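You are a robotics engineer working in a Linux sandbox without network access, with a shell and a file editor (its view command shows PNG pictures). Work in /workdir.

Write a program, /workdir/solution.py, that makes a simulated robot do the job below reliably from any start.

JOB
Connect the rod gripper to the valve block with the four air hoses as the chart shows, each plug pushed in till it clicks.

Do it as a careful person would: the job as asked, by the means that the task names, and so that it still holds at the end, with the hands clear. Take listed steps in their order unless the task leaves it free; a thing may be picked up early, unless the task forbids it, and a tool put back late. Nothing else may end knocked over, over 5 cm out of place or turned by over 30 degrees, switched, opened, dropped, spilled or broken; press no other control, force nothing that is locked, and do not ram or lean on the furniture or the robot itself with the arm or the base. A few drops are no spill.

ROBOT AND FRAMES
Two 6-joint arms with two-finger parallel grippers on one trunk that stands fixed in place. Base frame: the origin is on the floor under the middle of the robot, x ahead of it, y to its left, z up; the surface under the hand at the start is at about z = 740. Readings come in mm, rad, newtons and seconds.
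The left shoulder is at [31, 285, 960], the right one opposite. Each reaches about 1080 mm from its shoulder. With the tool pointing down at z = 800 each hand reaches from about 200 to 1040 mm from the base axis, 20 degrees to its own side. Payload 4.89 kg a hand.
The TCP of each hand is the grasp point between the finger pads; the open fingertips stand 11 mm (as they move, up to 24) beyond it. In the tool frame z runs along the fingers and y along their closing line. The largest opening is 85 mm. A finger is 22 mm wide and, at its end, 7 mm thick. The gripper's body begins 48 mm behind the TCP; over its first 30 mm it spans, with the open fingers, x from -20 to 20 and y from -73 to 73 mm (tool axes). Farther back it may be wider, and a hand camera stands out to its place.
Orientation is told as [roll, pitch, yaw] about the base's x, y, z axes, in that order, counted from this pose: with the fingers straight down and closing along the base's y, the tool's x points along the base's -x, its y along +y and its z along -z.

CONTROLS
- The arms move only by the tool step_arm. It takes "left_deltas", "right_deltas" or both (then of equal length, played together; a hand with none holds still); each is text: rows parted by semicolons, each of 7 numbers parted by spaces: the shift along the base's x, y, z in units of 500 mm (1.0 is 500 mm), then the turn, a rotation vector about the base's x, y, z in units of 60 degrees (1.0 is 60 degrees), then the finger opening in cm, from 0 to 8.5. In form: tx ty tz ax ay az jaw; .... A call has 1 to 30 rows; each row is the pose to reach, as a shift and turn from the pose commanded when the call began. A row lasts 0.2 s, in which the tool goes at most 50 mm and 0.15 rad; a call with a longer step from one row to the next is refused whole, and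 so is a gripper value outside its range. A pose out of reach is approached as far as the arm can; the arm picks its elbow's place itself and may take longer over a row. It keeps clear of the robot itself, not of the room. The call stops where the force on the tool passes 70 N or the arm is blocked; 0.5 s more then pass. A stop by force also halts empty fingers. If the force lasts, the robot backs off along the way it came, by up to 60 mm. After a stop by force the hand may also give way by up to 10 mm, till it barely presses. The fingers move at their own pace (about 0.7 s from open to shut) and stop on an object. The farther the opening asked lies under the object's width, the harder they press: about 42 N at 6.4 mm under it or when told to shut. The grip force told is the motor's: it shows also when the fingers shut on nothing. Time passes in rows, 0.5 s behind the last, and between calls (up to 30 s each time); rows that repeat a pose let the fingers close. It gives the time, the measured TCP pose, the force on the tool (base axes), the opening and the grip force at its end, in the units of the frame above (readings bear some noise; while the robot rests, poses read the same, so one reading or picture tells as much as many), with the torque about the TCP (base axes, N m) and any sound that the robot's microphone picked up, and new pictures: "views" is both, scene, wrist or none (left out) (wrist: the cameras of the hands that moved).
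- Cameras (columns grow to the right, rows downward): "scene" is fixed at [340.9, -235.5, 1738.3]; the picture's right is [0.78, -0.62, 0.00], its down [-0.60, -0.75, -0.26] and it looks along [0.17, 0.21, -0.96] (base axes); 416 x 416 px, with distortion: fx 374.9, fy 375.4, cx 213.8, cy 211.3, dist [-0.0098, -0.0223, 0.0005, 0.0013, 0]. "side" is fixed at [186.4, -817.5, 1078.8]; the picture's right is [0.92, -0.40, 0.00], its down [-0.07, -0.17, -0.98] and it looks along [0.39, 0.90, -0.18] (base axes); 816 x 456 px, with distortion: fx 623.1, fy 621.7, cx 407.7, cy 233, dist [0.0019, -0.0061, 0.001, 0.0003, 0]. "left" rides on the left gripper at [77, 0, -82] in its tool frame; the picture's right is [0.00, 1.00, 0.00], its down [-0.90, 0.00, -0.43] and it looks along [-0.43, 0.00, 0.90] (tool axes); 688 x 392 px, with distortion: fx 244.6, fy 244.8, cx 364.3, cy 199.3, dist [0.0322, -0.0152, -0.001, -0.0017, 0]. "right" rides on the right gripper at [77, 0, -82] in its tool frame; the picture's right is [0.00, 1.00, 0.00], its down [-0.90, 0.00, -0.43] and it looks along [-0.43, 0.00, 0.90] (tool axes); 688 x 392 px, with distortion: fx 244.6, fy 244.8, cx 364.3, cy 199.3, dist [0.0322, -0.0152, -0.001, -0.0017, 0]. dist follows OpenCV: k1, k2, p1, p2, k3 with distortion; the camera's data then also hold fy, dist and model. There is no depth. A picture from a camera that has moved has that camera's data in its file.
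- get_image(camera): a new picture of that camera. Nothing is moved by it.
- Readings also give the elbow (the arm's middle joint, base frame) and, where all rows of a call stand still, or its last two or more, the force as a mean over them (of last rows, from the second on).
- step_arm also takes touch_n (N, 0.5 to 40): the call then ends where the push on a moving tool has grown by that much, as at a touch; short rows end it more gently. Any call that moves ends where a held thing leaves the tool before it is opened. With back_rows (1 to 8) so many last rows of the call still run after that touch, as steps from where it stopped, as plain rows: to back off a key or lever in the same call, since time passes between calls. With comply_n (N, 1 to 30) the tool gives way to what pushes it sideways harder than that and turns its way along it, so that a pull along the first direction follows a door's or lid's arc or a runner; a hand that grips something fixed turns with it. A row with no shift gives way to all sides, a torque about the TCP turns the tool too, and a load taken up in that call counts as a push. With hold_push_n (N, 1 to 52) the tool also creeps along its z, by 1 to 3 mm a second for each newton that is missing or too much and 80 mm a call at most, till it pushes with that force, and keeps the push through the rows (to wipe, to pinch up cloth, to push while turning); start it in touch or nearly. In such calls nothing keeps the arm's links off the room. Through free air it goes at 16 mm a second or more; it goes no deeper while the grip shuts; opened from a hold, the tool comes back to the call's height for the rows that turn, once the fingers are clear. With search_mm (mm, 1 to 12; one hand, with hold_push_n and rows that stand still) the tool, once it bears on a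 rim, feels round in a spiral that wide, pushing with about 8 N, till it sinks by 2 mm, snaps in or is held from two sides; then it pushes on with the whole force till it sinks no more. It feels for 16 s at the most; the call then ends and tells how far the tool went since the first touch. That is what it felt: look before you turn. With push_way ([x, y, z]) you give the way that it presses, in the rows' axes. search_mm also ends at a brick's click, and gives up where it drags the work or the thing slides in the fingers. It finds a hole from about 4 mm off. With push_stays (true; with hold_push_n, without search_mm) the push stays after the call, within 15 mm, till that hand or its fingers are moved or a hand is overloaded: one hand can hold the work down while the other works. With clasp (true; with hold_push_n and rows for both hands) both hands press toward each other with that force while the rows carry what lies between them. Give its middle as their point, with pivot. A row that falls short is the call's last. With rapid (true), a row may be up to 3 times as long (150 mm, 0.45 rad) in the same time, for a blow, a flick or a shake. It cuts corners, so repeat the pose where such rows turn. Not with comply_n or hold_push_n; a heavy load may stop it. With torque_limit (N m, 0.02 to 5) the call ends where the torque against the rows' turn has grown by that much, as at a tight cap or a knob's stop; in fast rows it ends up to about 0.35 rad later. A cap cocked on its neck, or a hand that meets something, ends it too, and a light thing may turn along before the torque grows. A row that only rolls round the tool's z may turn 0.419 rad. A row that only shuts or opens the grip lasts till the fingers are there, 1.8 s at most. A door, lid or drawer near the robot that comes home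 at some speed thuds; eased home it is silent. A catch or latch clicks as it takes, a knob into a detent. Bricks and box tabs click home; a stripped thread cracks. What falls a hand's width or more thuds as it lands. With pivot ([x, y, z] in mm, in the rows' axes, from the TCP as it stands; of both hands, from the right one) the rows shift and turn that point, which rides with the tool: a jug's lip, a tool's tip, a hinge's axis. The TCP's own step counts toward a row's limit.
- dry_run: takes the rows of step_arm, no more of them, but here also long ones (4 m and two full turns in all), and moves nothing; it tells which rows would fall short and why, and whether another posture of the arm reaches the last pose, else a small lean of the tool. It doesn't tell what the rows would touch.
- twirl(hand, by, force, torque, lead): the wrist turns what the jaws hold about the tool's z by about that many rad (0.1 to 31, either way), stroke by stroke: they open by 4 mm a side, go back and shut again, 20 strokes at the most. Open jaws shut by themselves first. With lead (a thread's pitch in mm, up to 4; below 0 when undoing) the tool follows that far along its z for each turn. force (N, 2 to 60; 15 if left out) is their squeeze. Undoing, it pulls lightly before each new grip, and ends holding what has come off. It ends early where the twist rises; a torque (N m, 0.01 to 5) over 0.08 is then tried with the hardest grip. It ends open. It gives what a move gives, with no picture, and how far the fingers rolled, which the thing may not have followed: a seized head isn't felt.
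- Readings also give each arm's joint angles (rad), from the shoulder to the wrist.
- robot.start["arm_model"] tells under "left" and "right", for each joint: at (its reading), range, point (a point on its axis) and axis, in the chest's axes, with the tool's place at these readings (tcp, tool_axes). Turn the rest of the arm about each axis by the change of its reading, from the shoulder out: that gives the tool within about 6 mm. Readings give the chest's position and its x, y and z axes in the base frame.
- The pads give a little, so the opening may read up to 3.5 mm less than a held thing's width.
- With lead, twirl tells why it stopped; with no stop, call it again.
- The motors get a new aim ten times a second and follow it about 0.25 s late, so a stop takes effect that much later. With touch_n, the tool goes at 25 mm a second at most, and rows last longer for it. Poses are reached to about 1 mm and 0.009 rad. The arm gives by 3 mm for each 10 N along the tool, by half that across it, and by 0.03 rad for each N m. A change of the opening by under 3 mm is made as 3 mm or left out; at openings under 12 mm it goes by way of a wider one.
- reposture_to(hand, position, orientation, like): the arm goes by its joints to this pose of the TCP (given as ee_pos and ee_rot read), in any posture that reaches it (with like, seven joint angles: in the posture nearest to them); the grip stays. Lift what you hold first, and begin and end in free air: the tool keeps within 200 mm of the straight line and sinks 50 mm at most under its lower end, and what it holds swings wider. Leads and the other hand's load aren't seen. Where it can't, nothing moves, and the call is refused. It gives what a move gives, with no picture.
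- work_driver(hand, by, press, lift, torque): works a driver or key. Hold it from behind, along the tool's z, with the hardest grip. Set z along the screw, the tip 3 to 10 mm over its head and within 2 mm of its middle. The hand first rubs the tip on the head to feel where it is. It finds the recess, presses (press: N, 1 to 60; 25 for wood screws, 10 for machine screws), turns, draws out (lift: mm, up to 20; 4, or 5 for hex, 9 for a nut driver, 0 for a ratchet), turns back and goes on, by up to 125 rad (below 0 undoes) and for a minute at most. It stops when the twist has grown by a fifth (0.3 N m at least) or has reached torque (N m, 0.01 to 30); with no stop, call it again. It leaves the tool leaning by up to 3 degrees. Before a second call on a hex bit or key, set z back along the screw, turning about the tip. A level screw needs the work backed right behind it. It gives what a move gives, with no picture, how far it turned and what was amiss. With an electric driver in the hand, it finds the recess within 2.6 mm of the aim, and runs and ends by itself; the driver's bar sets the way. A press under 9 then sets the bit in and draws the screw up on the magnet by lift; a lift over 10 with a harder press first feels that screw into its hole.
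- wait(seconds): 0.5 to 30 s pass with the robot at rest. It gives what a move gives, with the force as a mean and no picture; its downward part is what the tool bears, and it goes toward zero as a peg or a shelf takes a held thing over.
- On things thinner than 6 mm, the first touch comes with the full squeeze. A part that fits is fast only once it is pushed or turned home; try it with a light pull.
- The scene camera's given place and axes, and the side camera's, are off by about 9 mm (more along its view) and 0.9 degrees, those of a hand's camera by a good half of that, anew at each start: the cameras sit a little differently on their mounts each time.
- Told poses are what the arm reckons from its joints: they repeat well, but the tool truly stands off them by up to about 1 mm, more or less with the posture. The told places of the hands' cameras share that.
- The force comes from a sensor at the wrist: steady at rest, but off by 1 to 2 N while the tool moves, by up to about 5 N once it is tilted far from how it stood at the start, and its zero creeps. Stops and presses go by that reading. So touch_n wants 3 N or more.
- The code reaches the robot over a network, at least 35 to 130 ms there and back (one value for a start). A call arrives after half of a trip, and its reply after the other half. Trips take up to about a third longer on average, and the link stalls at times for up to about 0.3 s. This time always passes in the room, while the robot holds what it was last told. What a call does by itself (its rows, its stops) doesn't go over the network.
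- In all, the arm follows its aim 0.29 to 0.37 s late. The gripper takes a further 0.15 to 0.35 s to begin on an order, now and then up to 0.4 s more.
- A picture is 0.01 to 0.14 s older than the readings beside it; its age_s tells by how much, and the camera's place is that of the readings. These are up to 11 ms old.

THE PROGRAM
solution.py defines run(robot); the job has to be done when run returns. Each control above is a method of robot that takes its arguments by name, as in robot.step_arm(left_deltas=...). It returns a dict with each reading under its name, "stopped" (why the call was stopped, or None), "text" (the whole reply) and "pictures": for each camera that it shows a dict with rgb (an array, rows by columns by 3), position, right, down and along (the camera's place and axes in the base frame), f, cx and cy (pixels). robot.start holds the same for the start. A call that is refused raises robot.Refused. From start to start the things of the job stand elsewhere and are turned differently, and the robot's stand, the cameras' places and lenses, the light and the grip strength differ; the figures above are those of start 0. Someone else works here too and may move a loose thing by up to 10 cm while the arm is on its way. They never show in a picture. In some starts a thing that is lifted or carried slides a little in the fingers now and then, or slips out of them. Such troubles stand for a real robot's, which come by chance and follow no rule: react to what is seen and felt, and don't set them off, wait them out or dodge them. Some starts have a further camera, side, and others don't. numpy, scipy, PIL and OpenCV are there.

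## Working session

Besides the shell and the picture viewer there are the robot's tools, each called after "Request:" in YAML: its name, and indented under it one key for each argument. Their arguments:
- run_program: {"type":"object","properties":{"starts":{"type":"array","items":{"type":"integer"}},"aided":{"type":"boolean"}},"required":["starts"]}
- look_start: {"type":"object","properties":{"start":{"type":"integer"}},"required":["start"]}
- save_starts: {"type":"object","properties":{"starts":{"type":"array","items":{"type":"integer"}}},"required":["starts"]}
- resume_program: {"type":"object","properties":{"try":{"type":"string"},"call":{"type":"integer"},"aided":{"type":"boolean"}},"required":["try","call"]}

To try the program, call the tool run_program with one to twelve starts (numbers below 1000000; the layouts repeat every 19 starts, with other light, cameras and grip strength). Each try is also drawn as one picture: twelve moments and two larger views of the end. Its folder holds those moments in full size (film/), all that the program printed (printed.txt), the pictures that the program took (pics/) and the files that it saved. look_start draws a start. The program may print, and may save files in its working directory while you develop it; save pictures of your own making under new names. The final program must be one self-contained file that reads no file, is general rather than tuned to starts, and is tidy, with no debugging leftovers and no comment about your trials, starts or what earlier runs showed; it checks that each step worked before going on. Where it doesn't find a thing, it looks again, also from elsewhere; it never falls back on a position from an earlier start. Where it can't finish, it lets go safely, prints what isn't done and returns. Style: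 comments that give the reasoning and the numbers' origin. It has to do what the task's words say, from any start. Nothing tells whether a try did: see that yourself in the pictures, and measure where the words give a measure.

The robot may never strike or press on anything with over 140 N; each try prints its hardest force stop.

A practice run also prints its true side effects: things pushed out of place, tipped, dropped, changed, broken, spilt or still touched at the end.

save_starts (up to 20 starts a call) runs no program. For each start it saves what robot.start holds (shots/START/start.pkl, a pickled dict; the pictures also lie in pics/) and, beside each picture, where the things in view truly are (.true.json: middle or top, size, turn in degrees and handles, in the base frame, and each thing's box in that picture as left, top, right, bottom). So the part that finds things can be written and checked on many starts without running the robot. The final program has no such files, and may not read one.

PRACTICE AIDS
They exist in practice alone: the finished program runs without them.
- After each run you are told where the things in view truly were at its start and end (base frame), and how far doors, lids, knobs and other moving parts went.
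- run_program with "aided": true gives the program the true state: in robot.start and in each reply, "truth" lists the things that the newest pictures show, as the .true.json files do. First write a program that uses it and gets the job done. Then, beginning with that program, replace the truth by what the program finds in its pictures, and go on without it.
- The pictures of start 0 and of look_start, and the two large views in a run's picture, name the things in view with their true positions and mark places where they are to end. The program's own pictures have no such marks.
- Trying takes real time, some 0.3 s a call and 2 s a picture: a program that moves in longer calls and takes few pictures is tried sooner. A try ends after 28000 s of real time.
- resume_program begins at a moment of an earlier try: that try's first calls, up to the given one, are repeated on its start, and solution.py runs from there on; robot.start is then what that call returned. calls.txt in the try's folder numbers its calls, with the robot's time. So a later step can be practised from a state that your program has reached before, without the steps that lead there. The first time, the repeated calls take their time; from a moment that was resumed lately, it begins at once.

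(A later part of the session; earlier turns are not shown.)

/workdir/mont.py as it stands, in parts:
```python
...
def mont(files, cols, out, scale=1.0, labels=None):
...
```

View /workdir/v/a.png

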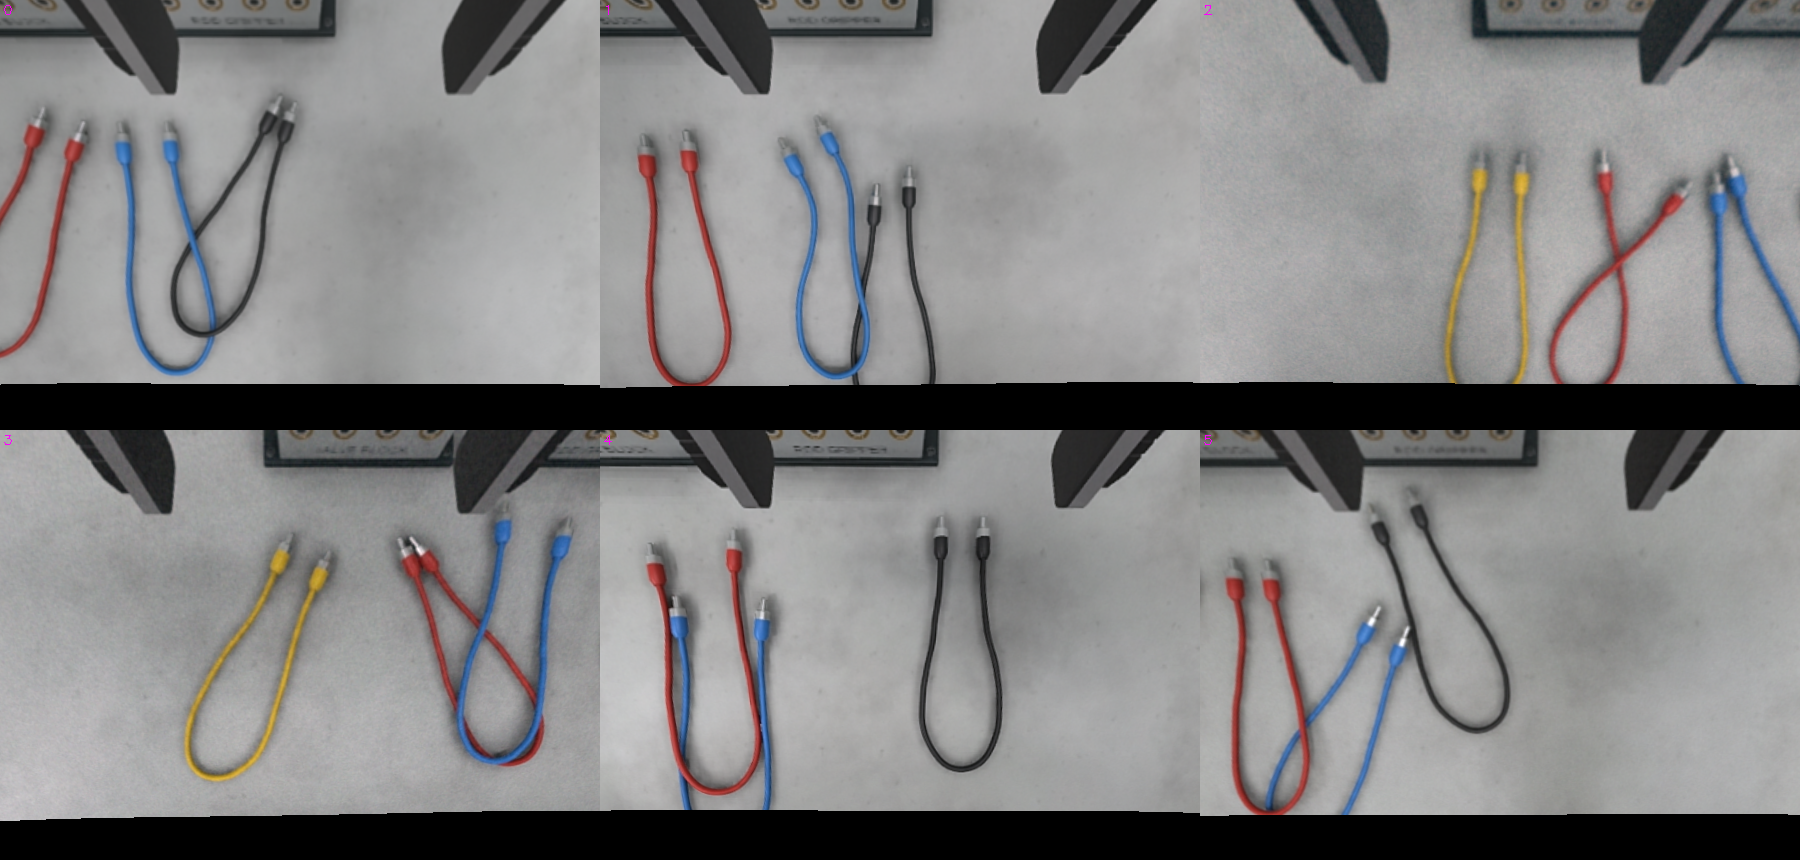

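```bash
cd /workdir && ls -la . src runs && cat src/base.py
```

```text
.:
total 100
drwxr-xr-x  8 agent agent  4096 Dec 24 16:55 .
drwxr-xr-x 22 root  root   4096 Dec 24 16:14 ..
-rw-r--r--  1 agent agent   388 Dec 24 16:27 ba0.pkl
-rw-r--r--  1 agent agent  2653 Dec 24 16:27 ba0.py
-rw-r--r--  1 agent agent  5129 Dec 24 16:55 cal.pkl
-rw-r--r--  1 agent agent   856 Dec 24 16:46 fing.py
-rw-r--r--  1 agent agent  2251 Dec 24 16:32 lib0.py
-rw-r--r--  1 agent agent   409 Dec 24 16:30 lm.py
-rw-r--r--  1 agent agent   913 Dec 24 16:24 mont.py
drwxr-xr-x  2 agent agent  4096 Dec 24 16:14 pics
-rw-r--r--  1 agent agent  1466 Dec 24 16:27 rect0.py
drwxr-xr-x 16 agent agent  4096 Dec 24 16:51 runs
drwxr-xr-x 21 agent agent  4096 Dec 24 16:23 shots
-rw-r--r--  1 agent agent 12217 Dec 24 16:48 solution.py
drwxr-xr-x  2 agent agent  4096 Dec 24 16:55 src
drwxr-xr-x  3 agent agent  4096 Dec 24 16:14 start0
-rw-r--r--  1 agent agent   400 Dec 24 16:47 t1.py
-rw-r--r--  1 agent agent  1286 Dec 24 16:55 t2.py
-rw-r--r--  1 agent agent  1180 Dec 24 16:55 t3.py
-rw-r--r--  1 agent agent   609 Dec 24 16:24 tr.py
drwxr-xr-x  2 agent agent  4096 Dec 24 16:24 v

runs:
total 64
drwxr-xr-x 16 agent agent 4096 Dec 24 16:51 .
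drwxr-xr-x  8 agent agent 4096 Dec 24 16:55 ..
drwxr-xr-x  4 agent agent 4096 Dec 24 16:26 002_start0
drwxr-xr-x  4 agent agent 4096 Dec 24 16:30 003_start0
drwxr-xr-x  4 agent agent 4096 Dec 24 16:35 004_start0
drwxr-xr-x  4 agent agent 4096 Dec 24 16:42 005_start0
drwxr-xr-x  4 agent agent 4096 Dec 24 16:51 006_start0
drwxr-xr-x  4 agent agent 4096 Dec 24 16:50 006_start1
drwxr-xr-x  4 agent agent 4096 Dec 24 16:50 006_start2
drwxr-xr-x  4 agent agent 4096 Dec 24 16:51 006_start3
drwxr-xr-x  4 agent agent 4096 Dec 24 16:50 006_start4
drwxr-xr-x  4 agent agent 4096 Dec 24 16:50 006_start5
drwxr-xr-x  4 agent agent 4096 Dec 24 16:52 006_start6
drwxr-xr-x  4 agent agent 4096 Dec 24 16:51 006_start7
drwxr-xr-x  4 agent agent 4096 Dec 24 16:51 006_start8
drwxr-xr-x  4 agent agent 4096 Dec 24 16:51 006_start9

src:
total 28
drwxr-xr-x 2 agent agent  4096 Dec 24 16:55 .
drwxr-xr-x 8 agent agent  4096 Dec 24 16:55 ..
-rw-r--r-- 1 agent agent 10675 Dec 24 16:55 base.py
-rw-r--r-- 1 agent agent  4418 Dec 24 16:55 calib.py
import itertools

import cv2
import numpy as np
from scipy import ndimage, optimize
from scipy.spatial.transform import Rotation

# ---------------------------------------------------------------- sizes (mm)
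TABLE = 740.0           # from the job sheet; every pick feels for the real height
PORT_HEIGHT = 45.0      # port axes over the table, measured in the hand cameras
PORT_PITCH = 38.0       # between neighbouring ports of a block
UP = np.array([0.0, 0.0, 1.0])
FINGERS_DOWN = np.diag([-1.0, 1.0, -1.0])


class Trouble(Exception):
    """A step failed in a way that ends the work."""


def heading(yaw):
    """Level unit vector; angles are in degrees throughout."""
    return np.array([np.cos(np.radians(yaw)), np.sin(np.radians(yaw)), 0.0])


def tool_axes(yaw, tilt, roll=0.0):
    """Fingers down, tilted `tilt` toward `yaw`, and rolled about that heading."""
    turn = Rotation.from_euler("yxz", [-tilt, roll, yaw], degrees=True)
    return turn.as_matrix() @ FINGERS_DOWN


# -------------------------------------------------------------------- pictures
class View:
    """A hand camera's picture, with the pose that the tool had. The camera's
    pose follows from the tool's, so that what is seen is true to the fingers."""

    def __init__(self, picture, tool, camera):
        self.rgb = picture["rgb"].astype(np.float32)
        # The room is grey, so its brighter half shows the camera's colour cast.
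        light = self.rgb.sum(2)
        self.rgb /= np.median(self.rgb[light >= np.median(light)], axis=0)
        self.focal = np.array([picture["f"], picture.get("fy", picture["f"])])
        self.centre = np.array([picture["cx"], picture["cy"]])
        self.dist = np.array(picture.get("dist", np.zeros(5)), float)
        self.tool = tool
        self.mount(camera)

    def mount(self, camera):
        """`camera` is its (place, axes) in the tool's frame."""
        self.at, self.axes = self.from_tool(camera[0]), self.tool[1] @ camera[1]

    def from_tool(self, points):
        return self.tool[0] + np.asarray(points) @ self.tool[1].T

    def project(self, points):
        q = (np.asarray(points) - self.at) @ self.axes
        depth = np.maximum(q[..., 2], 1e-3)
        x, y = np.clip(q[..., 0] / depth, -9, 9), np.clip(q[..., 1] / depth, -9, 9)
        k1, k2, p1, p2, k3 = self.dist
        # The lens polynomial only holds within the picture (r^2 < 3.2).
        r2 = np.minimum(x * x + y * y, 3.2)
        gain = 1 + r2 * (k1 + r2 * (k2 + r2 * k3))
        bent = np.stack([x * gain + 2 * p1 * x * y + p2 * (r2 + 2 * x * x),
                         y * gain + 2 * p2 * x * y + p1 * (r2 + 2 * y * y)], -1)
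        return bent * self.focal + self.centre

    def rays(self, pixels):
        matrix = np.array([[self.focal[0], 0, self.centre[0]],
                           [0, self.focal[1], self.centre[1]], [0, 0, 1]])
        flat = cv2.undistortPoints(np.reshape(pixels, (-1, 1, 2)).astype(float), matrix, self.dist)[:, 0]
        return np.column_stack([flat, np.ones(len(flat))]) @ self.axes.T

    def sample(self, image, points, outside=np.nan):
        """Values of `image` (laid out like the picture) at points in space."""
        return pick(image, self.project(points), outside)


def pick(image, pixels, outside=np.nan):
    """Bilinear samples of a float32 image at (column, row) places."""
    flat = pixels.reshape(-1, 2).astype(np.float32)
    wide = np.pad(flat, ((0, -len(flat) % 1024), (0, 0))).reshape(-1, 1024, 2)
    got = cv2.remap(image, wide, None, cv2.INTER_LINEAR, borderValue=(outside,) * 4)
    return got.reshape((-1,) + image.shape[2:])[:len(flat)].reshape(pixels.shape[:-1] + image.shape[2:])


# ------------------------------------------------------------------------ arms
class Hand:
    def __init__(self, name, side, start):
        self.name, self.side = name, side
        self.read(start)
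        self.aim = (self.at, self.axes)
        self.jaw = min(85.0, self.gap)
        told = start["pictures"][name]
        self.camera = (self.axes.T @ (told["position"] - self.at),
                       self.axes.T @ np.column_stack([told[k] for k in ("right", "down", "along")]))

    def read(self, reply):
        self.at = np.array(reply[self.name + "_ee_pos"], float)
        self.axes = Rotation.from_euler("xyz", reply[self.name + "_ee_rot"]).as_matrix() @ FINGERS_DOWN
        self.gap = reply[self.name + "_finger_gap"]
        self.force = np.array(reply.get(self.name + "_mean force", reply[self.name + "_ft_force"]), float)

    def rows(self, at, axes, count, rest):
        shift = (at - self.aim[0]) / 500
        turn = Rotation.from_matrix(axes @ self.aim[1].T).as_rotvec(degrees=True) / 60
        parts = [k / count for k in range(1, count + 1)] + [1.0] * rest
        return ";".join(" ".join("%.5f" % v for v in (*shift * p, *turn * p, self.jaw / 10)) for p in parts)


class Arms:
    """Straight moves to absolute poses. Rows count from the commanded pose,
    which is tracked here so that small following errors don't add up."""

    def __init__(self, robot):
        self.robot = robot
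        self.left, self.right = Hand("left", 1, robot.start), Hand("right", -1, robot.start)
        self.hands = (self.left, self.right)
        self.heard = []

    def move(self, goals, step=45.0, rest=0, **options):
        """Take each hand in `goals` to its (place, axes); returns why it stopped, or None."""
        goals = {h: (np.array(at, float), h.aim[1] if axes is None else axes) for h, (at, axes) in goals.items()}
        count = 1
        for hand, (at, axes) in goals.items():
            turn = Rotation.from_matrix(axes @ hand.aim[1].T).magnitude()
            count = max(count, int(np.linalg.norm(at - hand.aim[0]) / step) + 1, int(turn / 0.14) + 1)
        count = min(count, 30 - rest)
        reply = self.robot.step_arm(**{h.name + "_deltas": h.rows(*goal, count, rest)
                                       for h, goal in goals.items()}, **options)
        self.heard.append(reply.get("heard") or "")
        for hand in self.hands:
            hand.read(reply)
        for hand, goal in goals.items():
            hand.aim = (hand.at, hand.axes) if reply["stopped"] else goal
        return reply["stopped"]

    def look(self, hand):
        picture = self.robot.get_image(camera=hand.name)["pictures"][hand.name]
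        return View(picture, (hand.at, hand.axes), hand.camera)


# ---------------------------------------------------------------------- blocks
class Block:
    """A row of four ports. `centre` lies on the face, `yaw` points into it;
    ports count from the robot's left."""

    def __init__(self, centre, yaw):
        self.centre, self.yaw = np.array(centre, float), float(yaw)

    def point(self, inward, left, up):
        inward, left, up = (np.asarray(v, float)[..., None] for v in (inward, left, up))
        return self.centre + inward * heading(self.yaw) + left * heading(self.yaw + 90) + up * UP

    def port(self, index):
        return self.point(0, (1.5 - index) * PORT_PITCH, 0)


def port_likeness(view, image, places):
    """How much each place looks like a port that faces the robot: a dark hole
    (radius 4) in a grey field, within a closed brass ring (radius 9)."""
    turn = np.radians(np.arange(0, 360, 45))
    circle = np.column_stack([0 * turn, np.cos(turn), np.sin(turn)])
    hole, ring, field = (view.sample(image, places[..., None, :] + r * circle) for r in (1.5, 9.0, 13.5))
    light = field[..., 0].mean(-1) + 0.02
    brass = ((ring[..., 0] - ring[..., 2]) - (field[..., 0] - field[..., 2])) / light[..., None]
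    dark = np.minimum(ring[..., 0], field[..., 0]).min(-1) / light - hole[..., 0].mean(-1) / light
    return np.nan_to_num(np.sqrt(np.maximum(np.sort(brass, -1)[..., 1], 0) * np.maximum(dark, 0)))


def find_blocks(view):
    """Rows of four ports in a view, as (score, block), the best two."""
    cell = 1.5
    xs, ys = np.arange(450, 950, cell), np.arange(-500, 600, cell)
    image = cv2.GaussianBlur(view.rgb, (0, 0), 0.5)
    grid = np.stack(np.broadcast_arrays(xs[:, None], ys, TABLE + PORT_HEIGHT), -1)
    # Only places with some brass nearby are worth the full test.
    warm = cv2.dilate(image[..., 0] - image[..., 2], np.ones((21, 21)))
    worth = view.sample(warm, grid, 0) > 0.08
    like = np.zeros(worth.shape, np.float32)
    like[worth] = port_likeness(view, image, grid[worth])
    like = cv2.dilate(like, np.ones((3, 3)))
    yaws = np.arange(-30, 30.1, 1.5)
    scores = []
    for yaw in yaws:
        four = np.array([ndimage.shift(like, np.round((k - 1.5) * PORT_PITCH / cell * heading(yaw + 90)[:2]), order=0)
                         for k in range(4)])
        scores.append(cv2.blur(four.min(0) + four.mean(0), (3, 3)) / 2)
    scores = np.array(scores)
    found = []
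    for _ in range(2):
        k, i, j = np.unravel_index(scores.argmax(), scores.shape)
        found.append((float(scores[k, i, j]), Block(grid[i, j], yaws[k])))
        scores[:, np.linalg.norm(grid - grid[i, j], axis=-1) < 4 * PORT_PITCH] = 0
    return found


def port_pixel(view, block, index, reach):
    """Where the picture shows a port's hole, within `reach` mm of where it is expected; or None."""
    cell = 0.25
    def square(half):
        return np.meshgrid(*[np.arange(-half, half + cell / 2, cell)] * 2)
    left, up = square(12 + reach)
    middle = (1.5 - index) * PORT_PITCH
    patch = view.sample(view.rgb, block.point(0, middle + left, up))
    if np.isnan(patch).any():
        return None
    # In red light brass is as bright as the face, which leaves only the flat hole;
    # the raised ring would shift with the angle of view.
    radius = np.hypot(*square(12))
    hole = cv2.GaussianBlur((radius > 4).astype(np.float32), (0, 0), 0.5 / cell)
    ring = cv2.GaussianBlur((abs(radius - 9) < 1.55).astype(np.float32), (0, 0), 0.5 / cell)
    inner = slice(int(5 / cell), -int(5 / cell))
    holes = cv2.matchTemplate(patch[inner, inner, 0].copy(), hole[inner, inner].copy(), cv2.TM_CCOEFF_NORMED)
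    rings = cv2.matchTemplate(patch[..., 0] - patch[..., 2], ring, cv2.TM_CCOEFF_NORMED)
    i, j = np.unravel_index(np.where(rings > 0.45, holes, 0).argmax(), holes.shape)
    if holes[i, j] < 0.8 or rings[i, j] <= 0.45 or not (0 < i < len(holes) - 1 and 0 < j < len(holes) - 1):
        return None
    up, left = (np.array([i + peak(holes[i - 1:i + 2, j]), j + peak(holes[i, j - 1:j + 2])]) * cell - reach)
    return view.project(block.point(0, middle + left, up))


def peak(three):
    """Offset of the top of the parabola through three neighbouring values."""
    a, b, c = three
    return float(np.clip(0.5 * (a - c) / min(a - 2 * b + c, -1e-9), -1, 1))
```

```bash
cd /workdir && cat src/calib.py && cat solution.py | tail -120 && cat t3.py && cat mont.py
```

```text
# ------------------------------------------------- the hand cameras' true poses
def pad_outline(gap):
    """Points on the outline of the open finger pads (tool frame), and points just
    outside of them. Pads are 22 wide and end 11 beyond the TCP; their corners are round."""
    on, off = [], []
    for side in (-1, 1):
        y = side * gap / 2
        for x in np.linspace(-5, 6, 6):             # the tip's edge
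            on.append((x, y, 11)), off.append((x, y, 12))
        for z in np.linspace(-20, 4, 9):            # the edge away from the camera
            on.append((-11, y, z)), off.append((-12, y, z))
        for out in (0, 1, 2, 3):                    # across the round corner near the camera
            on.append((10, y + side * out, 9.1)), off.append((10, y + side * out, 10.1))
    return np.array(on, float), np.array(off, float)


def pad_normals(view, on, off):
    """Pixels of the outline's points and the outline's outward normals there."""
    pixels = view.project(view.from_tool(on))
    along = np.cross(off - on, np.where(on[:, :1] == 10, [1, 0, 0], [0, 1, 0]))
    tangent = view.project(view.from_tool(on + along)) - pixels
    normal = tangent[:, ::-1] * [1, -1] / np.linalg.norm(tangent, axis=1, keepdims=True)
    outward = np.sum(normal * (view.project(view.from_tool(off)) - pixels), 1, keepdims=True)
    return pixels, normal * np.sign(outward)


def silhouette(views):
    """The fingers stay dark from picture to picture while their background changes."""
    return np.minimum(np.max([v.rgb.mean(2) for v in views], 0), 0.9)


def roughly_mounted(camera, views, gap):
    """The camera shifted (by up to 20 mm) till the pads' outline fits its pictures."""
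    view, image = views[-1], silhouette(views)
    view.mount(camera)
    on, off = pad_outline(gap)
    normal = pad_normals(view, on, off)[1]
    shift = np.zeros(3)
    for half, cell, reach in ((20, 1.25, 2.5), (1.5, 0.25, 1.2)):
        shifts = shift + np.array(list(itertools.product(np.arange(-half, half + 0.01, cell), repeat=3)))
        pixels = view.project(view.from_tool(on - shifts[:, None]))
        step = pick(image, pixels + reach * normal, 0) - pick(image, pixels - reach * normal, 1)
        shift = shifts[step.mean(1).argmax()]
    return camera[0] + shift, camera[1]


def pad_edges(views, gap):
    """The pads' outline as seen: (tool-frame points, pixels, normals)."""
    on, off = pad_outline(gap)
    pixels, normal = pad_normals(views[-1], on, off)
    offsets = np.arange(-5, 5.01, 0.25)
    profile = pick(silhouette(views), pixels[:, None] + offsets[:, None] * normal[:, None], 0)
    slope = ndimage.gaussian_filter1d(profile, 3, axis=1, order=1, mode="nearest")
    best = slope[:, 1:-1].argmax(1) + 1
    found = np.array([offsets[k] + 0.25 * peak(row[k - 1:k + 2]) for row, k in zip(slope, best)])
    return on, pixels + found[:, None] * normal, normal


def calibrate(camera, views, block, gap):
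    """The camera's pose on the tool and the block's pose, from views of the block.

    The ports, seen from several places, fix how the camera is turned; the pads'
    outline fixes where it sits. Returns (camera, block), or None if too few ports showed."""
    def unpack(x):
        return (camera[0] + x[:3], camera[1] @ Rotation.from_rotvec(x[3:6], degrees=True).as_matrix()), \
            Block(x[6:9], x[9])

    def misfit(x):
        mounted, moved = unpack(x)
        for view in views:
            view.mount(mounted)
        ports = np.concatenate([view.project(moved.port(k)) - pixel for view, k, pixel in seen])
        pads = np.sum((views[-1].project(views[-1].from_tool(on)) - edge) * normal, 1)
        # Spreads: 0.3 px for what is seen, 0.6 degrees for the mount (job sheet).
        return np.concatenate([ports / 0.3, pads / 0.3, x[3:6] / 0.6])

    x = np.concatenate([np.zeros(6), block.centre, [block.yaw]])
    for view in views:
        view.mount(camera)
    for reach in (12, 3):
        seen = [(view, k, port_pixel(view, unpack(x)[1], k, reach)) for view in views for k in range(4)]
        seen = [entry for entry in seen if entry[2] is not None]
        if len(seen) < 8 or len({k for _, k, _ in seen}) < 4:
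            return None
        on, edge, normal = pad_edges(views, gap)
        x = optimize.least_squares(misfit, x, loss="soft_l1").x
        error = np.median(abs(misfit(x))) * 0.3
    return unpack(x) if error < 0.6 else None
                                       for h, goal in goals.items()}, **options)
        self.heard.append(reply.get("heard") or "")
        for hand in self.hands:
            hand.read(reply)
        for hand, goal in goals.items():
            hand.aim = (hand.at, hand.axes) if reply["stopped"] else goal
        return reply["stopped"]

    def look(self, hand):
        return View(self.robot.get_image(camera=hand.name)["pictures"][hand.name], hand.mount)


# ---------------------------------------------------------------------- blocks
class Block:
    """A row of four ports. `centre` lies on the face, `yaw` points into it;
    ports count from the robot's left."""

    def __init__(self, centre, yaw):
        self.centre, self.yaw = np.array(centre, float), float(yaw)

    def point(self, inward, left, up):
        inward, left, up = (np.asarray(v, float)[..., None] for v in (inward, left, up))
        return self.centre + inward * heading(self.yaw) + left * heading(self.yaw + 90) + up * UP

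    def port(self, index):
        return self.point(0, (1.5 - index) * PORT_PITCH, 0)


def port_likeness(view, image, places):
    """How much each place looks like a port that faces the robot: a dark hole
    (radius 4) in a grey field, within a closed brass ring (radius 9)."""
    turn = np.radians(np.arange(0, 360, 45))
    circle = np.column_stack([0 * turn, np.cos(turn), np.sin(turn)])
    hole, ring, field = (view.sample(image, places[..., None, :] + r * circle) for r in (1.5, 9.0, 13.5))
    light = field[..., 0].mean(-1) + 0.02
    brass = ((ring[..., 0] - ring[..., 2]) - (field[..., 0] - field[..., 2])) / light[..., None]
    dark = np.minimum(ring[..., 0], field[..., 0]).min(-1) / light - hole[..., 0].mean(-1) / light
    return np.nan_to_num(np.sqrt(np.maximum(np.sort(brass, -1)[..., 1], 0) * np.maximum(dark, 0)))


def find_blocks(view):
    """Rows of four ports in a view, as (score, block), the best two."""
    cell = 1.5
    xs, ys = np.arange(450, 950, cell), np.arange(-500, 600, cell)
    image = cv2.GaussianBlur(view.balanced(), (0, 0), 0.5)
    grid = np.stack(np.broadcast_arrays(xs[:, None], ys, TABLE + PORT_HEIGHT), -1)
    # Only places with some brass nearby are worth the full test.
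    warm = cv2.dilate(image[..., 0] - image[..., 2], np.ones((21, 21)))
    worth = view.sample(warm, grid, 0) > 0.08
    like = np.zeros(worth.shape, np.float32)
    like[worth] = port_likeness(view, image, grid[worth])
    like = cv2.dilate(like, np.ones((3, 3)))
    yaws = np.arange(-30, 30.1, 1.5)
    scores = []
    for yaw in yaws:
        four = np.array([ndimage.shift(like, np.round((k - 1.5) * PORT_PITCH / cell * heading(yaw + 90)[:2]), order=0)
                         for k in range(4)])
        scores.append(cv2.blur(four.min(0) + four.mean(0), (3, 3)) / 2)
    scores = np.array(scores)
    found = []
    for _ in range(2):
        k, i, j = np.unravel_index(scores.argmax(), scores.shape)
        found.append((float(scores[k, i, j]), Block(grid[i, j], yaws[k])))
        scores[:, np.linalg.norm(grid - grid[i, j], axis=-1) < 4 * PORT_PITCH] = 0
    return found


def port_pixel(view, block, index, reach):
    """Where the picture shows a port's hole, within `reach` mm of where it is expected; or None."""
    cell = 0.25
    def square(half):
        return np.meshgrid(*[np.arange(-half, half + cell / 2, cell)] * 2)
    left, up = square(12 + reach)
    middle = (1.5 - index) * PORT_PITCH
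    patch = view.sample(view.balanced(), block.point(0, middle + left, up))
    if np.isnan(patch).any():
        return None
    # In red light brass is as bright as the face, which leaves only the flat hole;
    # the raised ring would shift with the angle of view.
    radius = np.hypot(*square(12))
    hole = cv2.GaussianBlur((radius > 4).astype(np.float32), (0, 0), 0.5 / cell)
    ring = cv2.GaussianBlur((abs(radius - 9) < 1.55).astype(np.float32), (0, 0), 0.5 / cell)
    inner = slice(int(5 / cell), -int(5 / cell))
    holes = cv2.matchTemplate(patch[inner, inner, 0].copy(), hole[inner, inner].copy(), cv2.TM_CCOEFF_NORMED)
    rings = cv2.matchTemplate(patch[..., 0] - patch[..., 2], ring, cv2.TM_CCOEFF_NORMED)
    i, j = np.unravel_index(np.where(rings > 0.45, holes, 0).argmax(), holes.shape)
    if holes[i, j] < 0.8 or rings[i, j] <= 0.45 or not (0 < i < len(holes) - 1 and 0 < j < len(holes) - 1):
        return None
    up, left = (np.array([i + peak(holes[i - 1:i + 2, j]), j + peak(holes[i, j - 1:j + 2])]) * cell - reach)
    return view.project(block.point(0, middle + left, up))


def peak(three):
    """Offset of the top of the parabola through three neighbouring values."""
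    a, b, c = three
    return float(np.clip(0.5 * (a - c) / min(a - 2 * b + c, -1e-9), -1, 1))
import pickle
def run(robot):
    A=Arms(robot); L,R=A.hands; log=[]
    def shot(h,tag):
        r=robot.get_image(camera=h.name); p=r['pictures'][h.name]
        log.append(dict(tag=tag,cam=h.name,pic=p,at=h.at,axes=h.axes,gap=h.gap,truth=r.get('truth'),cam0=(h.camera_at,h.camera_axes)))
        return View(p,h.mount)
    A.move({h:([400,h.side*200,1010],tool_axes(0,30)) for h in A.hands},rest=2)
    f=[]
    for h in A.hands:
        ff=find_blocks(shot(h,'survey')); print(h.name,[(round(s,2),b.centre.tolist(),b.yaw) for s,b in ff]); f+=ff
    f.sort(key=lambda a:-a[0]); bs=[f[0][1]]
    bs+=[b for s,b in f if np.linalg.norm(b.centre-bs[0].centre)>150][:1]
    bs.sort(key=lambda b:-b.centre[1])
    for inw,out,up,yaw,tilt in [(-110,20,120,0,35),(-60,50,70,-15,35),(-75,10,60,0,20),(-130,10,75,0,30)]:
        A.move({h:(b.point(inw,h.side*out,up),tool_axes(b.yaw+h.side*yaw,tilt)) for h,b in zip(A.hands,bs)},rest=2)
        for h in A.hands: shot(h,'block')
    mid=(bs[0].centre+bs[1].centre)/2
    for x in (-150,-270):
        A.move({h:([mid[0]+x,mid[1]+h.side*170,980],tool_axes(0,-10)) for h in A.hands},rest=2)
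        for h in A.hands: shot(h,'top')
    A.move({L:([mid[0]-10,mid[1]+110,1130],tool_axes(0,40)),R:([mid[0]-10,mid[1]-150,1130],tool_axes(0,40))},rest=2)
    for h in A.hands: shot(h,'chart')
    pickle.dump(dict(log=log,blocks=[(b.centre,b.yaw) for b in bs]),open('log.pkl','wb'))
import pickle,time,sys
exec(open('src/base.py').read()+open('src/calib.py').read())
np.set_printoptions(precision=2,suppress=True,linewidth=200)
from mont import mont
cal=pickle.load(open('cal.pkl','rb'));ims=[]
for s in range(10):
  D=pickle.load(open(f'runs/006_start{s}/log.pkl','rb'))
  for cam in('left','right'):
    log=[l for l in D['log'] if l['cam']==cam and l['tag']=='top']; c,bc,_=cal[s,cam]
    v=View(log[0]['pic'],(log[0]['at'],log[0]['axes']),c)
    o={}
    for t in log[0]['truth']:
        if 'plug' in t['name']:
            yaw=(t['yaw']+90+90)%180-90; p=np.array(t['centre'])-9*heading(yaw)
            a=v.sample(v.rgb,p+np.array([[0,0,0],[2,0,0],[-2,0,0],[0,2,0],[0,-2,0]])).mean(0)
            if not np.isnan(a).any(): o.setdefault(t['name'][:3],a)
    print(s,cam[0],*[f'{k} {o[k]}' for k in sorted(o)])
    if (s,cam) in[(0,'right'),(3,'left'),(4,'left'),(7,'right'),(9,'right'),(2,'right')]:
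        X,Y=np.meshgrid(np.arange(bc[0]+30,bc[0]-400,-1),np.arange(v.at[1]+300,v.at[1]-300,-1),indexing='ij')
        ims.append((np.clip(np.nan_to_num(v.sample(v.rgb,np.stack([X,Y,0*X+745],-1)))*170,0,255)).astype(np.uint8)[...,::-1])
mont(ims,3,'v/a.png')
import sys, cv2, numpy as np
def mont(files, cols, out, scale=1.0, labels=None):
    ims=[]
    for i,f in enumerate(files):
        im=cv2.imread(f) if isinstance(f,str) else f
        if im is None: im=np.zeros((50,50,3),np.uint8)
        if scale!=1: im=cv2.resize(im,None,fx=scale,fy=scale,interpolation=cv2.INTER_CUBIC if scale>1 else cv2.INTER_AREA)
        im=im.copy()
        lab=labels[i] if labels else (f if isinstance(f,str) else str(i))
        cv2.putText(im,str(lab),(3,14),0,0.45,(255,0,255),1)
        ims.append(im)
    h=max(i.shape[0] for i in ims); w=max(i.shape[1] for i in ims)
    rows=(len(ims)+cols-1)//cols
    M=np.zeros((rows*h,cols*w,3),np.uint8)
    for k,im in enumerate(ims):
        M[(k//cols)*h:(k//cols)*h+im.shape[0],(k%cols)*w:(k%cols)*w+im.shape[1]]=im
    cv2.imwrite(out,M)
if __name__=='__main__':
    mont(sys.argv[4:],int(sys.argv[2]),sys.argv[1],float(sys.argv[3]))
```

```bash
cd /workdir && python3 t3.py >/dev/null; python3 -c "
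import pickle
D=pickle.load(open('runs/006_start0/log.pkl','rb'))
for t in D['log'][0]['truth']: print(t)
print(pickle.load(open('shots/0/start.pkl','rb')).keys())
"; cat lib0.py; ls shots/0 shots/0/pics; ls runs/006_start0 runs/006_start0/film
```

```text
{'name': 'blue air hose', 'centre': [420.0, -87.0, 745.0], 'corners': [[336.0, -124.0, 743.0], [534.0, -95.0, 749.0], [533.0, -47.0, 747.0], [327.0, -81.0, 743.0]], 'top_z': 749.0}
{'name': 'blue hose plug', 'centre': [552.0, -45.0, 747.0], 'size': [14.0, 14.0, 42.0], 'yaw': -82.0, 'tilt': 90, 'foot_top_z': [740.0, 754.0]}
{'name': 'blue hose plug', 'centre': [553.0, -92.0, 747.0], 'size': [14.0, 14.0, 42.0], 'yaw': -81.0, 'tilt': 86, 'foot_top_z': [739.0, 756.0]}
{'name': 'yellow air hose', 'centre': [499.0, 233.0, 743.0], 'corners': [[604.0, 182.0, 747.0], [615.0, 222.0, 747.0], [416.0, 280.0, 743.0], [406.0, 236.0, 743.0]], 'top_z': 747.0}
{'name': 'yellow hose plug', 'centre': [634.0, 217.0, 747.0], 'size': [14.0, 14.0, 42.0], 'yaw': -106.0, 'tilt': 90, 'foot_top_z': [740.0, 754.0]}
{'name': 'yellow hose plug', 'centre': [623.0, 176.0, 747.0], 'size': [14.0, 14.0, 42.0], 'yaw': -106.0, 'tilt': 90, 'foot_top_z': [740.0, 754.0]}
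{'name': 'red air hose', 'centre': [435.0, 65.0, 743.0], 'corners': [[536.0, 7.0, 747.0], [550.0, 46.0, 747.0], [355.0, 116.0, 743.0], [342.0, 75.0, 743.0]], 'top_z': 747.0}
{'name': 'red hose plug', 'centre': [569.0, 40.0, 747.0], 'size': [14.0, 14.0, 42.0], 'yaw': -109.0, 'tilt': 90, 'foot_top_z': [740.0, 754.0]}
{'name': 'red hose plug', 'centre': [555.0, 0.0, 747.0], 'size': [14.0, 14.0, 42.0], 'yaw': -109.0, 'tilt': 90, 'foot_top_z': [740.0, 754.0]}
{'name': 'black air hose', 'centre': [455.0, -151.0, 745.0], 'corners': [[554.0, -204.0, 747.0], [564.0, -185.0, 747.0], [385.0, -97.0, 746.0], [363.0, -135.0, 749.0]], 'top_z': 749.0}
{'name': 'black hose plug', 'centre': [582.0, -194.0, 747.0], 'size': [14.0, 14.0, 42.0], 'yaw': -117.0, 'tilt': 90, 'foot_top_z': [740.0, 754.0]}
{'name': 'black hose plug', 'centre': [573.0, -210.0, 747.0], 'size': [14.0, 14.0, 42.0], 'yaw': -109.0, 'tilt': 90, 'foot_top_z': [740.0, 754.0]}
dict_keys(['stopped', 'text', 'time', 'left_ee_pos', 'left_ee_rot', 'left_ft_force', 'left_torque', 'left_finger_gap', 'left_grasp_force', 'left_joint angles', 'left_elbow', 'right_ee_pos', 'right_ee_rot', 'right_ft_force', 'right_torque', 'right_finger_gap', 'right_grasp_force', 'right_joint angles', 'right_elbow', 'chest position', 'chest axes', 'pictures', 'arm_model'])
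import numpy as np, cv2, pickle
from scipy.spatial.transform import Rotation as Rot
DOWN=np.diag([-1.,1.,-1.])
def tool(yaw=0,tilt=0,roll=0):
    return Rot.from_euler('z',yaw,degrees=True).as_matrix()@Rot.from_euler('x',roll,degrees=True).as_matrix()@Rot.from_euler('y',-tilt,degrees=True).as_matrix()@DOWN
KNOWN=('time','left_','right_','chest','left joints','right joints')
class Rig:
    def __init__(s,robot):
        s.r=robot; s.last=robot.start; s.jaw={h:robot.start[h+'_finger_gap'] for h in('left','right')}; s.log=[]
        s.cmd={h:s.pose(h) for h in s.jaw}
    def pose(s,h):
        return np.array(s.last[h+'_ee_pos']),Rot.from_euler('xyz',s.last[h+'_ee_rot']).as_matrix()@DOWN
    def move(s,h,p=None,R=None,jaw=None,step=45,hold=0,**kw):
        p0,R0=s.cmd[h]
        d=np.zeros(3) if p is None else np.array(p,float)-p0
        w=np.zeros(3) if R is None else Rot.from_matrix(R@R0.T).as_rotvec()
        if jaw is not None: s.jaw[h]=jaw
        n=int(max(1,np.ceil(np.linalg.norm(d)/step),np.ceil(np.linalg.norm(w)/0.14)))
        rows=[np.r_[d*k/n/500,w*k/n/(np.pi/3),min(8.5,s.jaw[h]/10)] for k in list(range(1,n+1))+[n]*hold]
        s.last=s.r.step_arm(**{h+'_deltas':';'.join(' '.join('%.5f'%x for x in r) for r in rows)},**kw)
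        L=s.last
        s.cmd[h]=s.pose(h) if L['stopped'] or 'hold_push_n' in kw else (p0+d,Rot.from_rotvec(w).as_matrix()@R0)
        print(h,'t',L['time'],L[h+'_ee_pos'],'err',np.round(s.pose(h)[0]-p0-d,1),L[h+'_ee_rot'],'F',L[h+'_ft_force'],'gap',L[h+'_finger_gap'],L[h+'_grasp_force'],[l for l in L['text'].split('\n') if not l.startswith(KNOWN)])
        return L
    def pic(s,cam,tag=''):
        r=s.r.get_image(camera=cam)
        p=r['pictures'][cam]
        s.log.append(dict(tag=tag,cam=cam,pic=p,read={k:v for k,v in s.last.items() if k!='pictures'},reply={k:v for k,v in r.items() if k!='pictures'}))
        pickle.dump(s.log,open('log.pkl','wb'))
        return p
def show(g,col):
    print('    >>',[(t['centre'],t['yaw'],t['tilt']) for t in g.log[-1]['reply']['truth'] if col in t['name'] and 'plug' in t['name']])
T=15
def tcp(P,yaw,roll=0):
    R=tool(yaw,T,roll); a=np.array([np.cos(np.radians(yaw)),np.sin(np.radians(yaw)),0])
    return np.array(P,float)-a*8-R[:,2]*20.5,R
shots/0:
pics
start.pkl

shots/0/pics:
000_left.json
000_left.png
000_left.true.json
000_right.json
000_right.png
000_right.true.json
000_scene.json
000_scene.png
000_scene.true.json
000_side.json
000_side.png
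000_side.true.json
runs/006_start0:
calls.txt
film
film.png
log.pkl
pics
printed.txt
solution.py

runs/006_start0/film:
00_0s.png
01_0s.png
02_6s.png
03_6s.png
04_6s.png
05_11s.png
06_11s.png
07_18s.png
08_18s.png
09_18s.png
10_18s.png
11_18s.png
```

View /workdir/v/a.png

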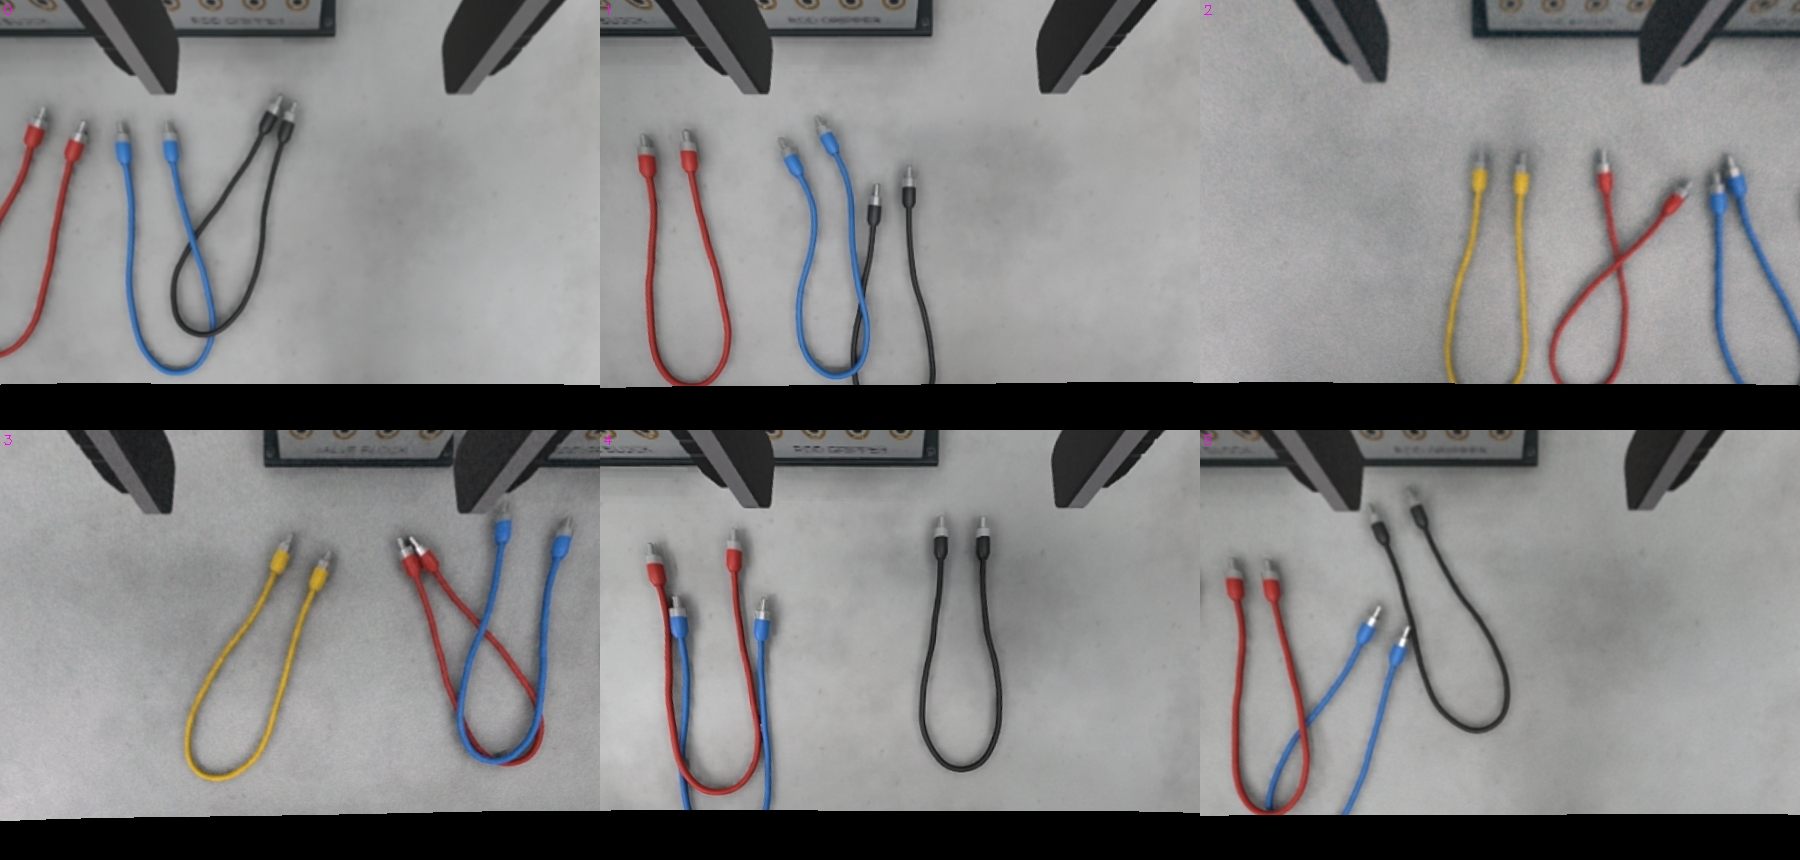

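View /workdir/start0/pics/000_side.png

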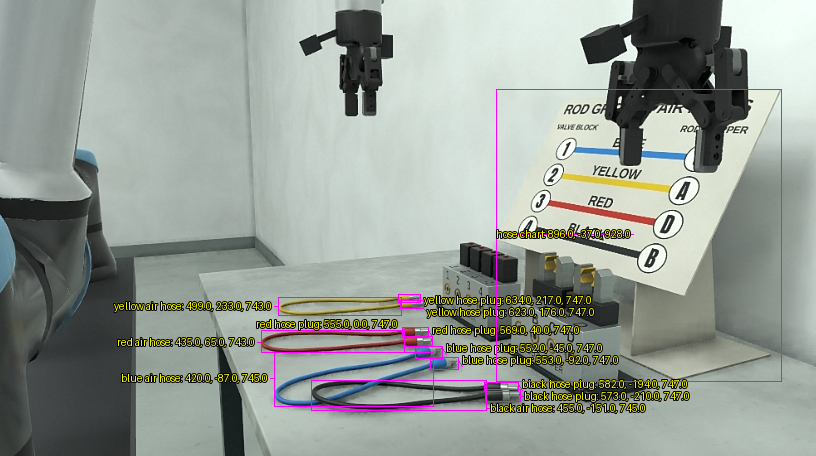

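```bash
cd /workdir && cat > t4.py <<'E'
import pickle,cv2,numpy as np
from mont import mont
ims=[];labs=[]
for r in ('003','005'):
  L=pickle.load(open(f'runs/{r}_start0/log.pkl','rb'))
  print(r,[(i,l['tag'],l['cam']) for i,l in enumerate(L)])
  for i,l in enumerate(L):
    if l['cam'] in('left','right') and l['read'][l['cam']+'_finger_gap']<20:
        p=l['pic'];cx=int(p['cx'])
        ims.append(p['rgb'][90:250,cx-50:cx+50,::-1]);labs.append(f'{r} {i} {l["tag"]}')
mont(ims[:12],6,'v/a.png',3,labs)
E
python3 t4.py
```

```text
003 [(0, '', 'left'), (1, '', 'left'), (2, '', 'left'), (3, '', 'side'), (4, '', 'left'), (5, '', 'side'), (6, '', 'left'), (7, '', 'side'), (8, '', 'left'), (9, '', 'left'), (10, '', 'left'), (11, '', 'side'), (12, '', 'left'), (13, '', 'side'), (14, '', 'scene')]
005 [(0, '', 'left'), (1, '', 'left'), (2, '', 'left')]
```

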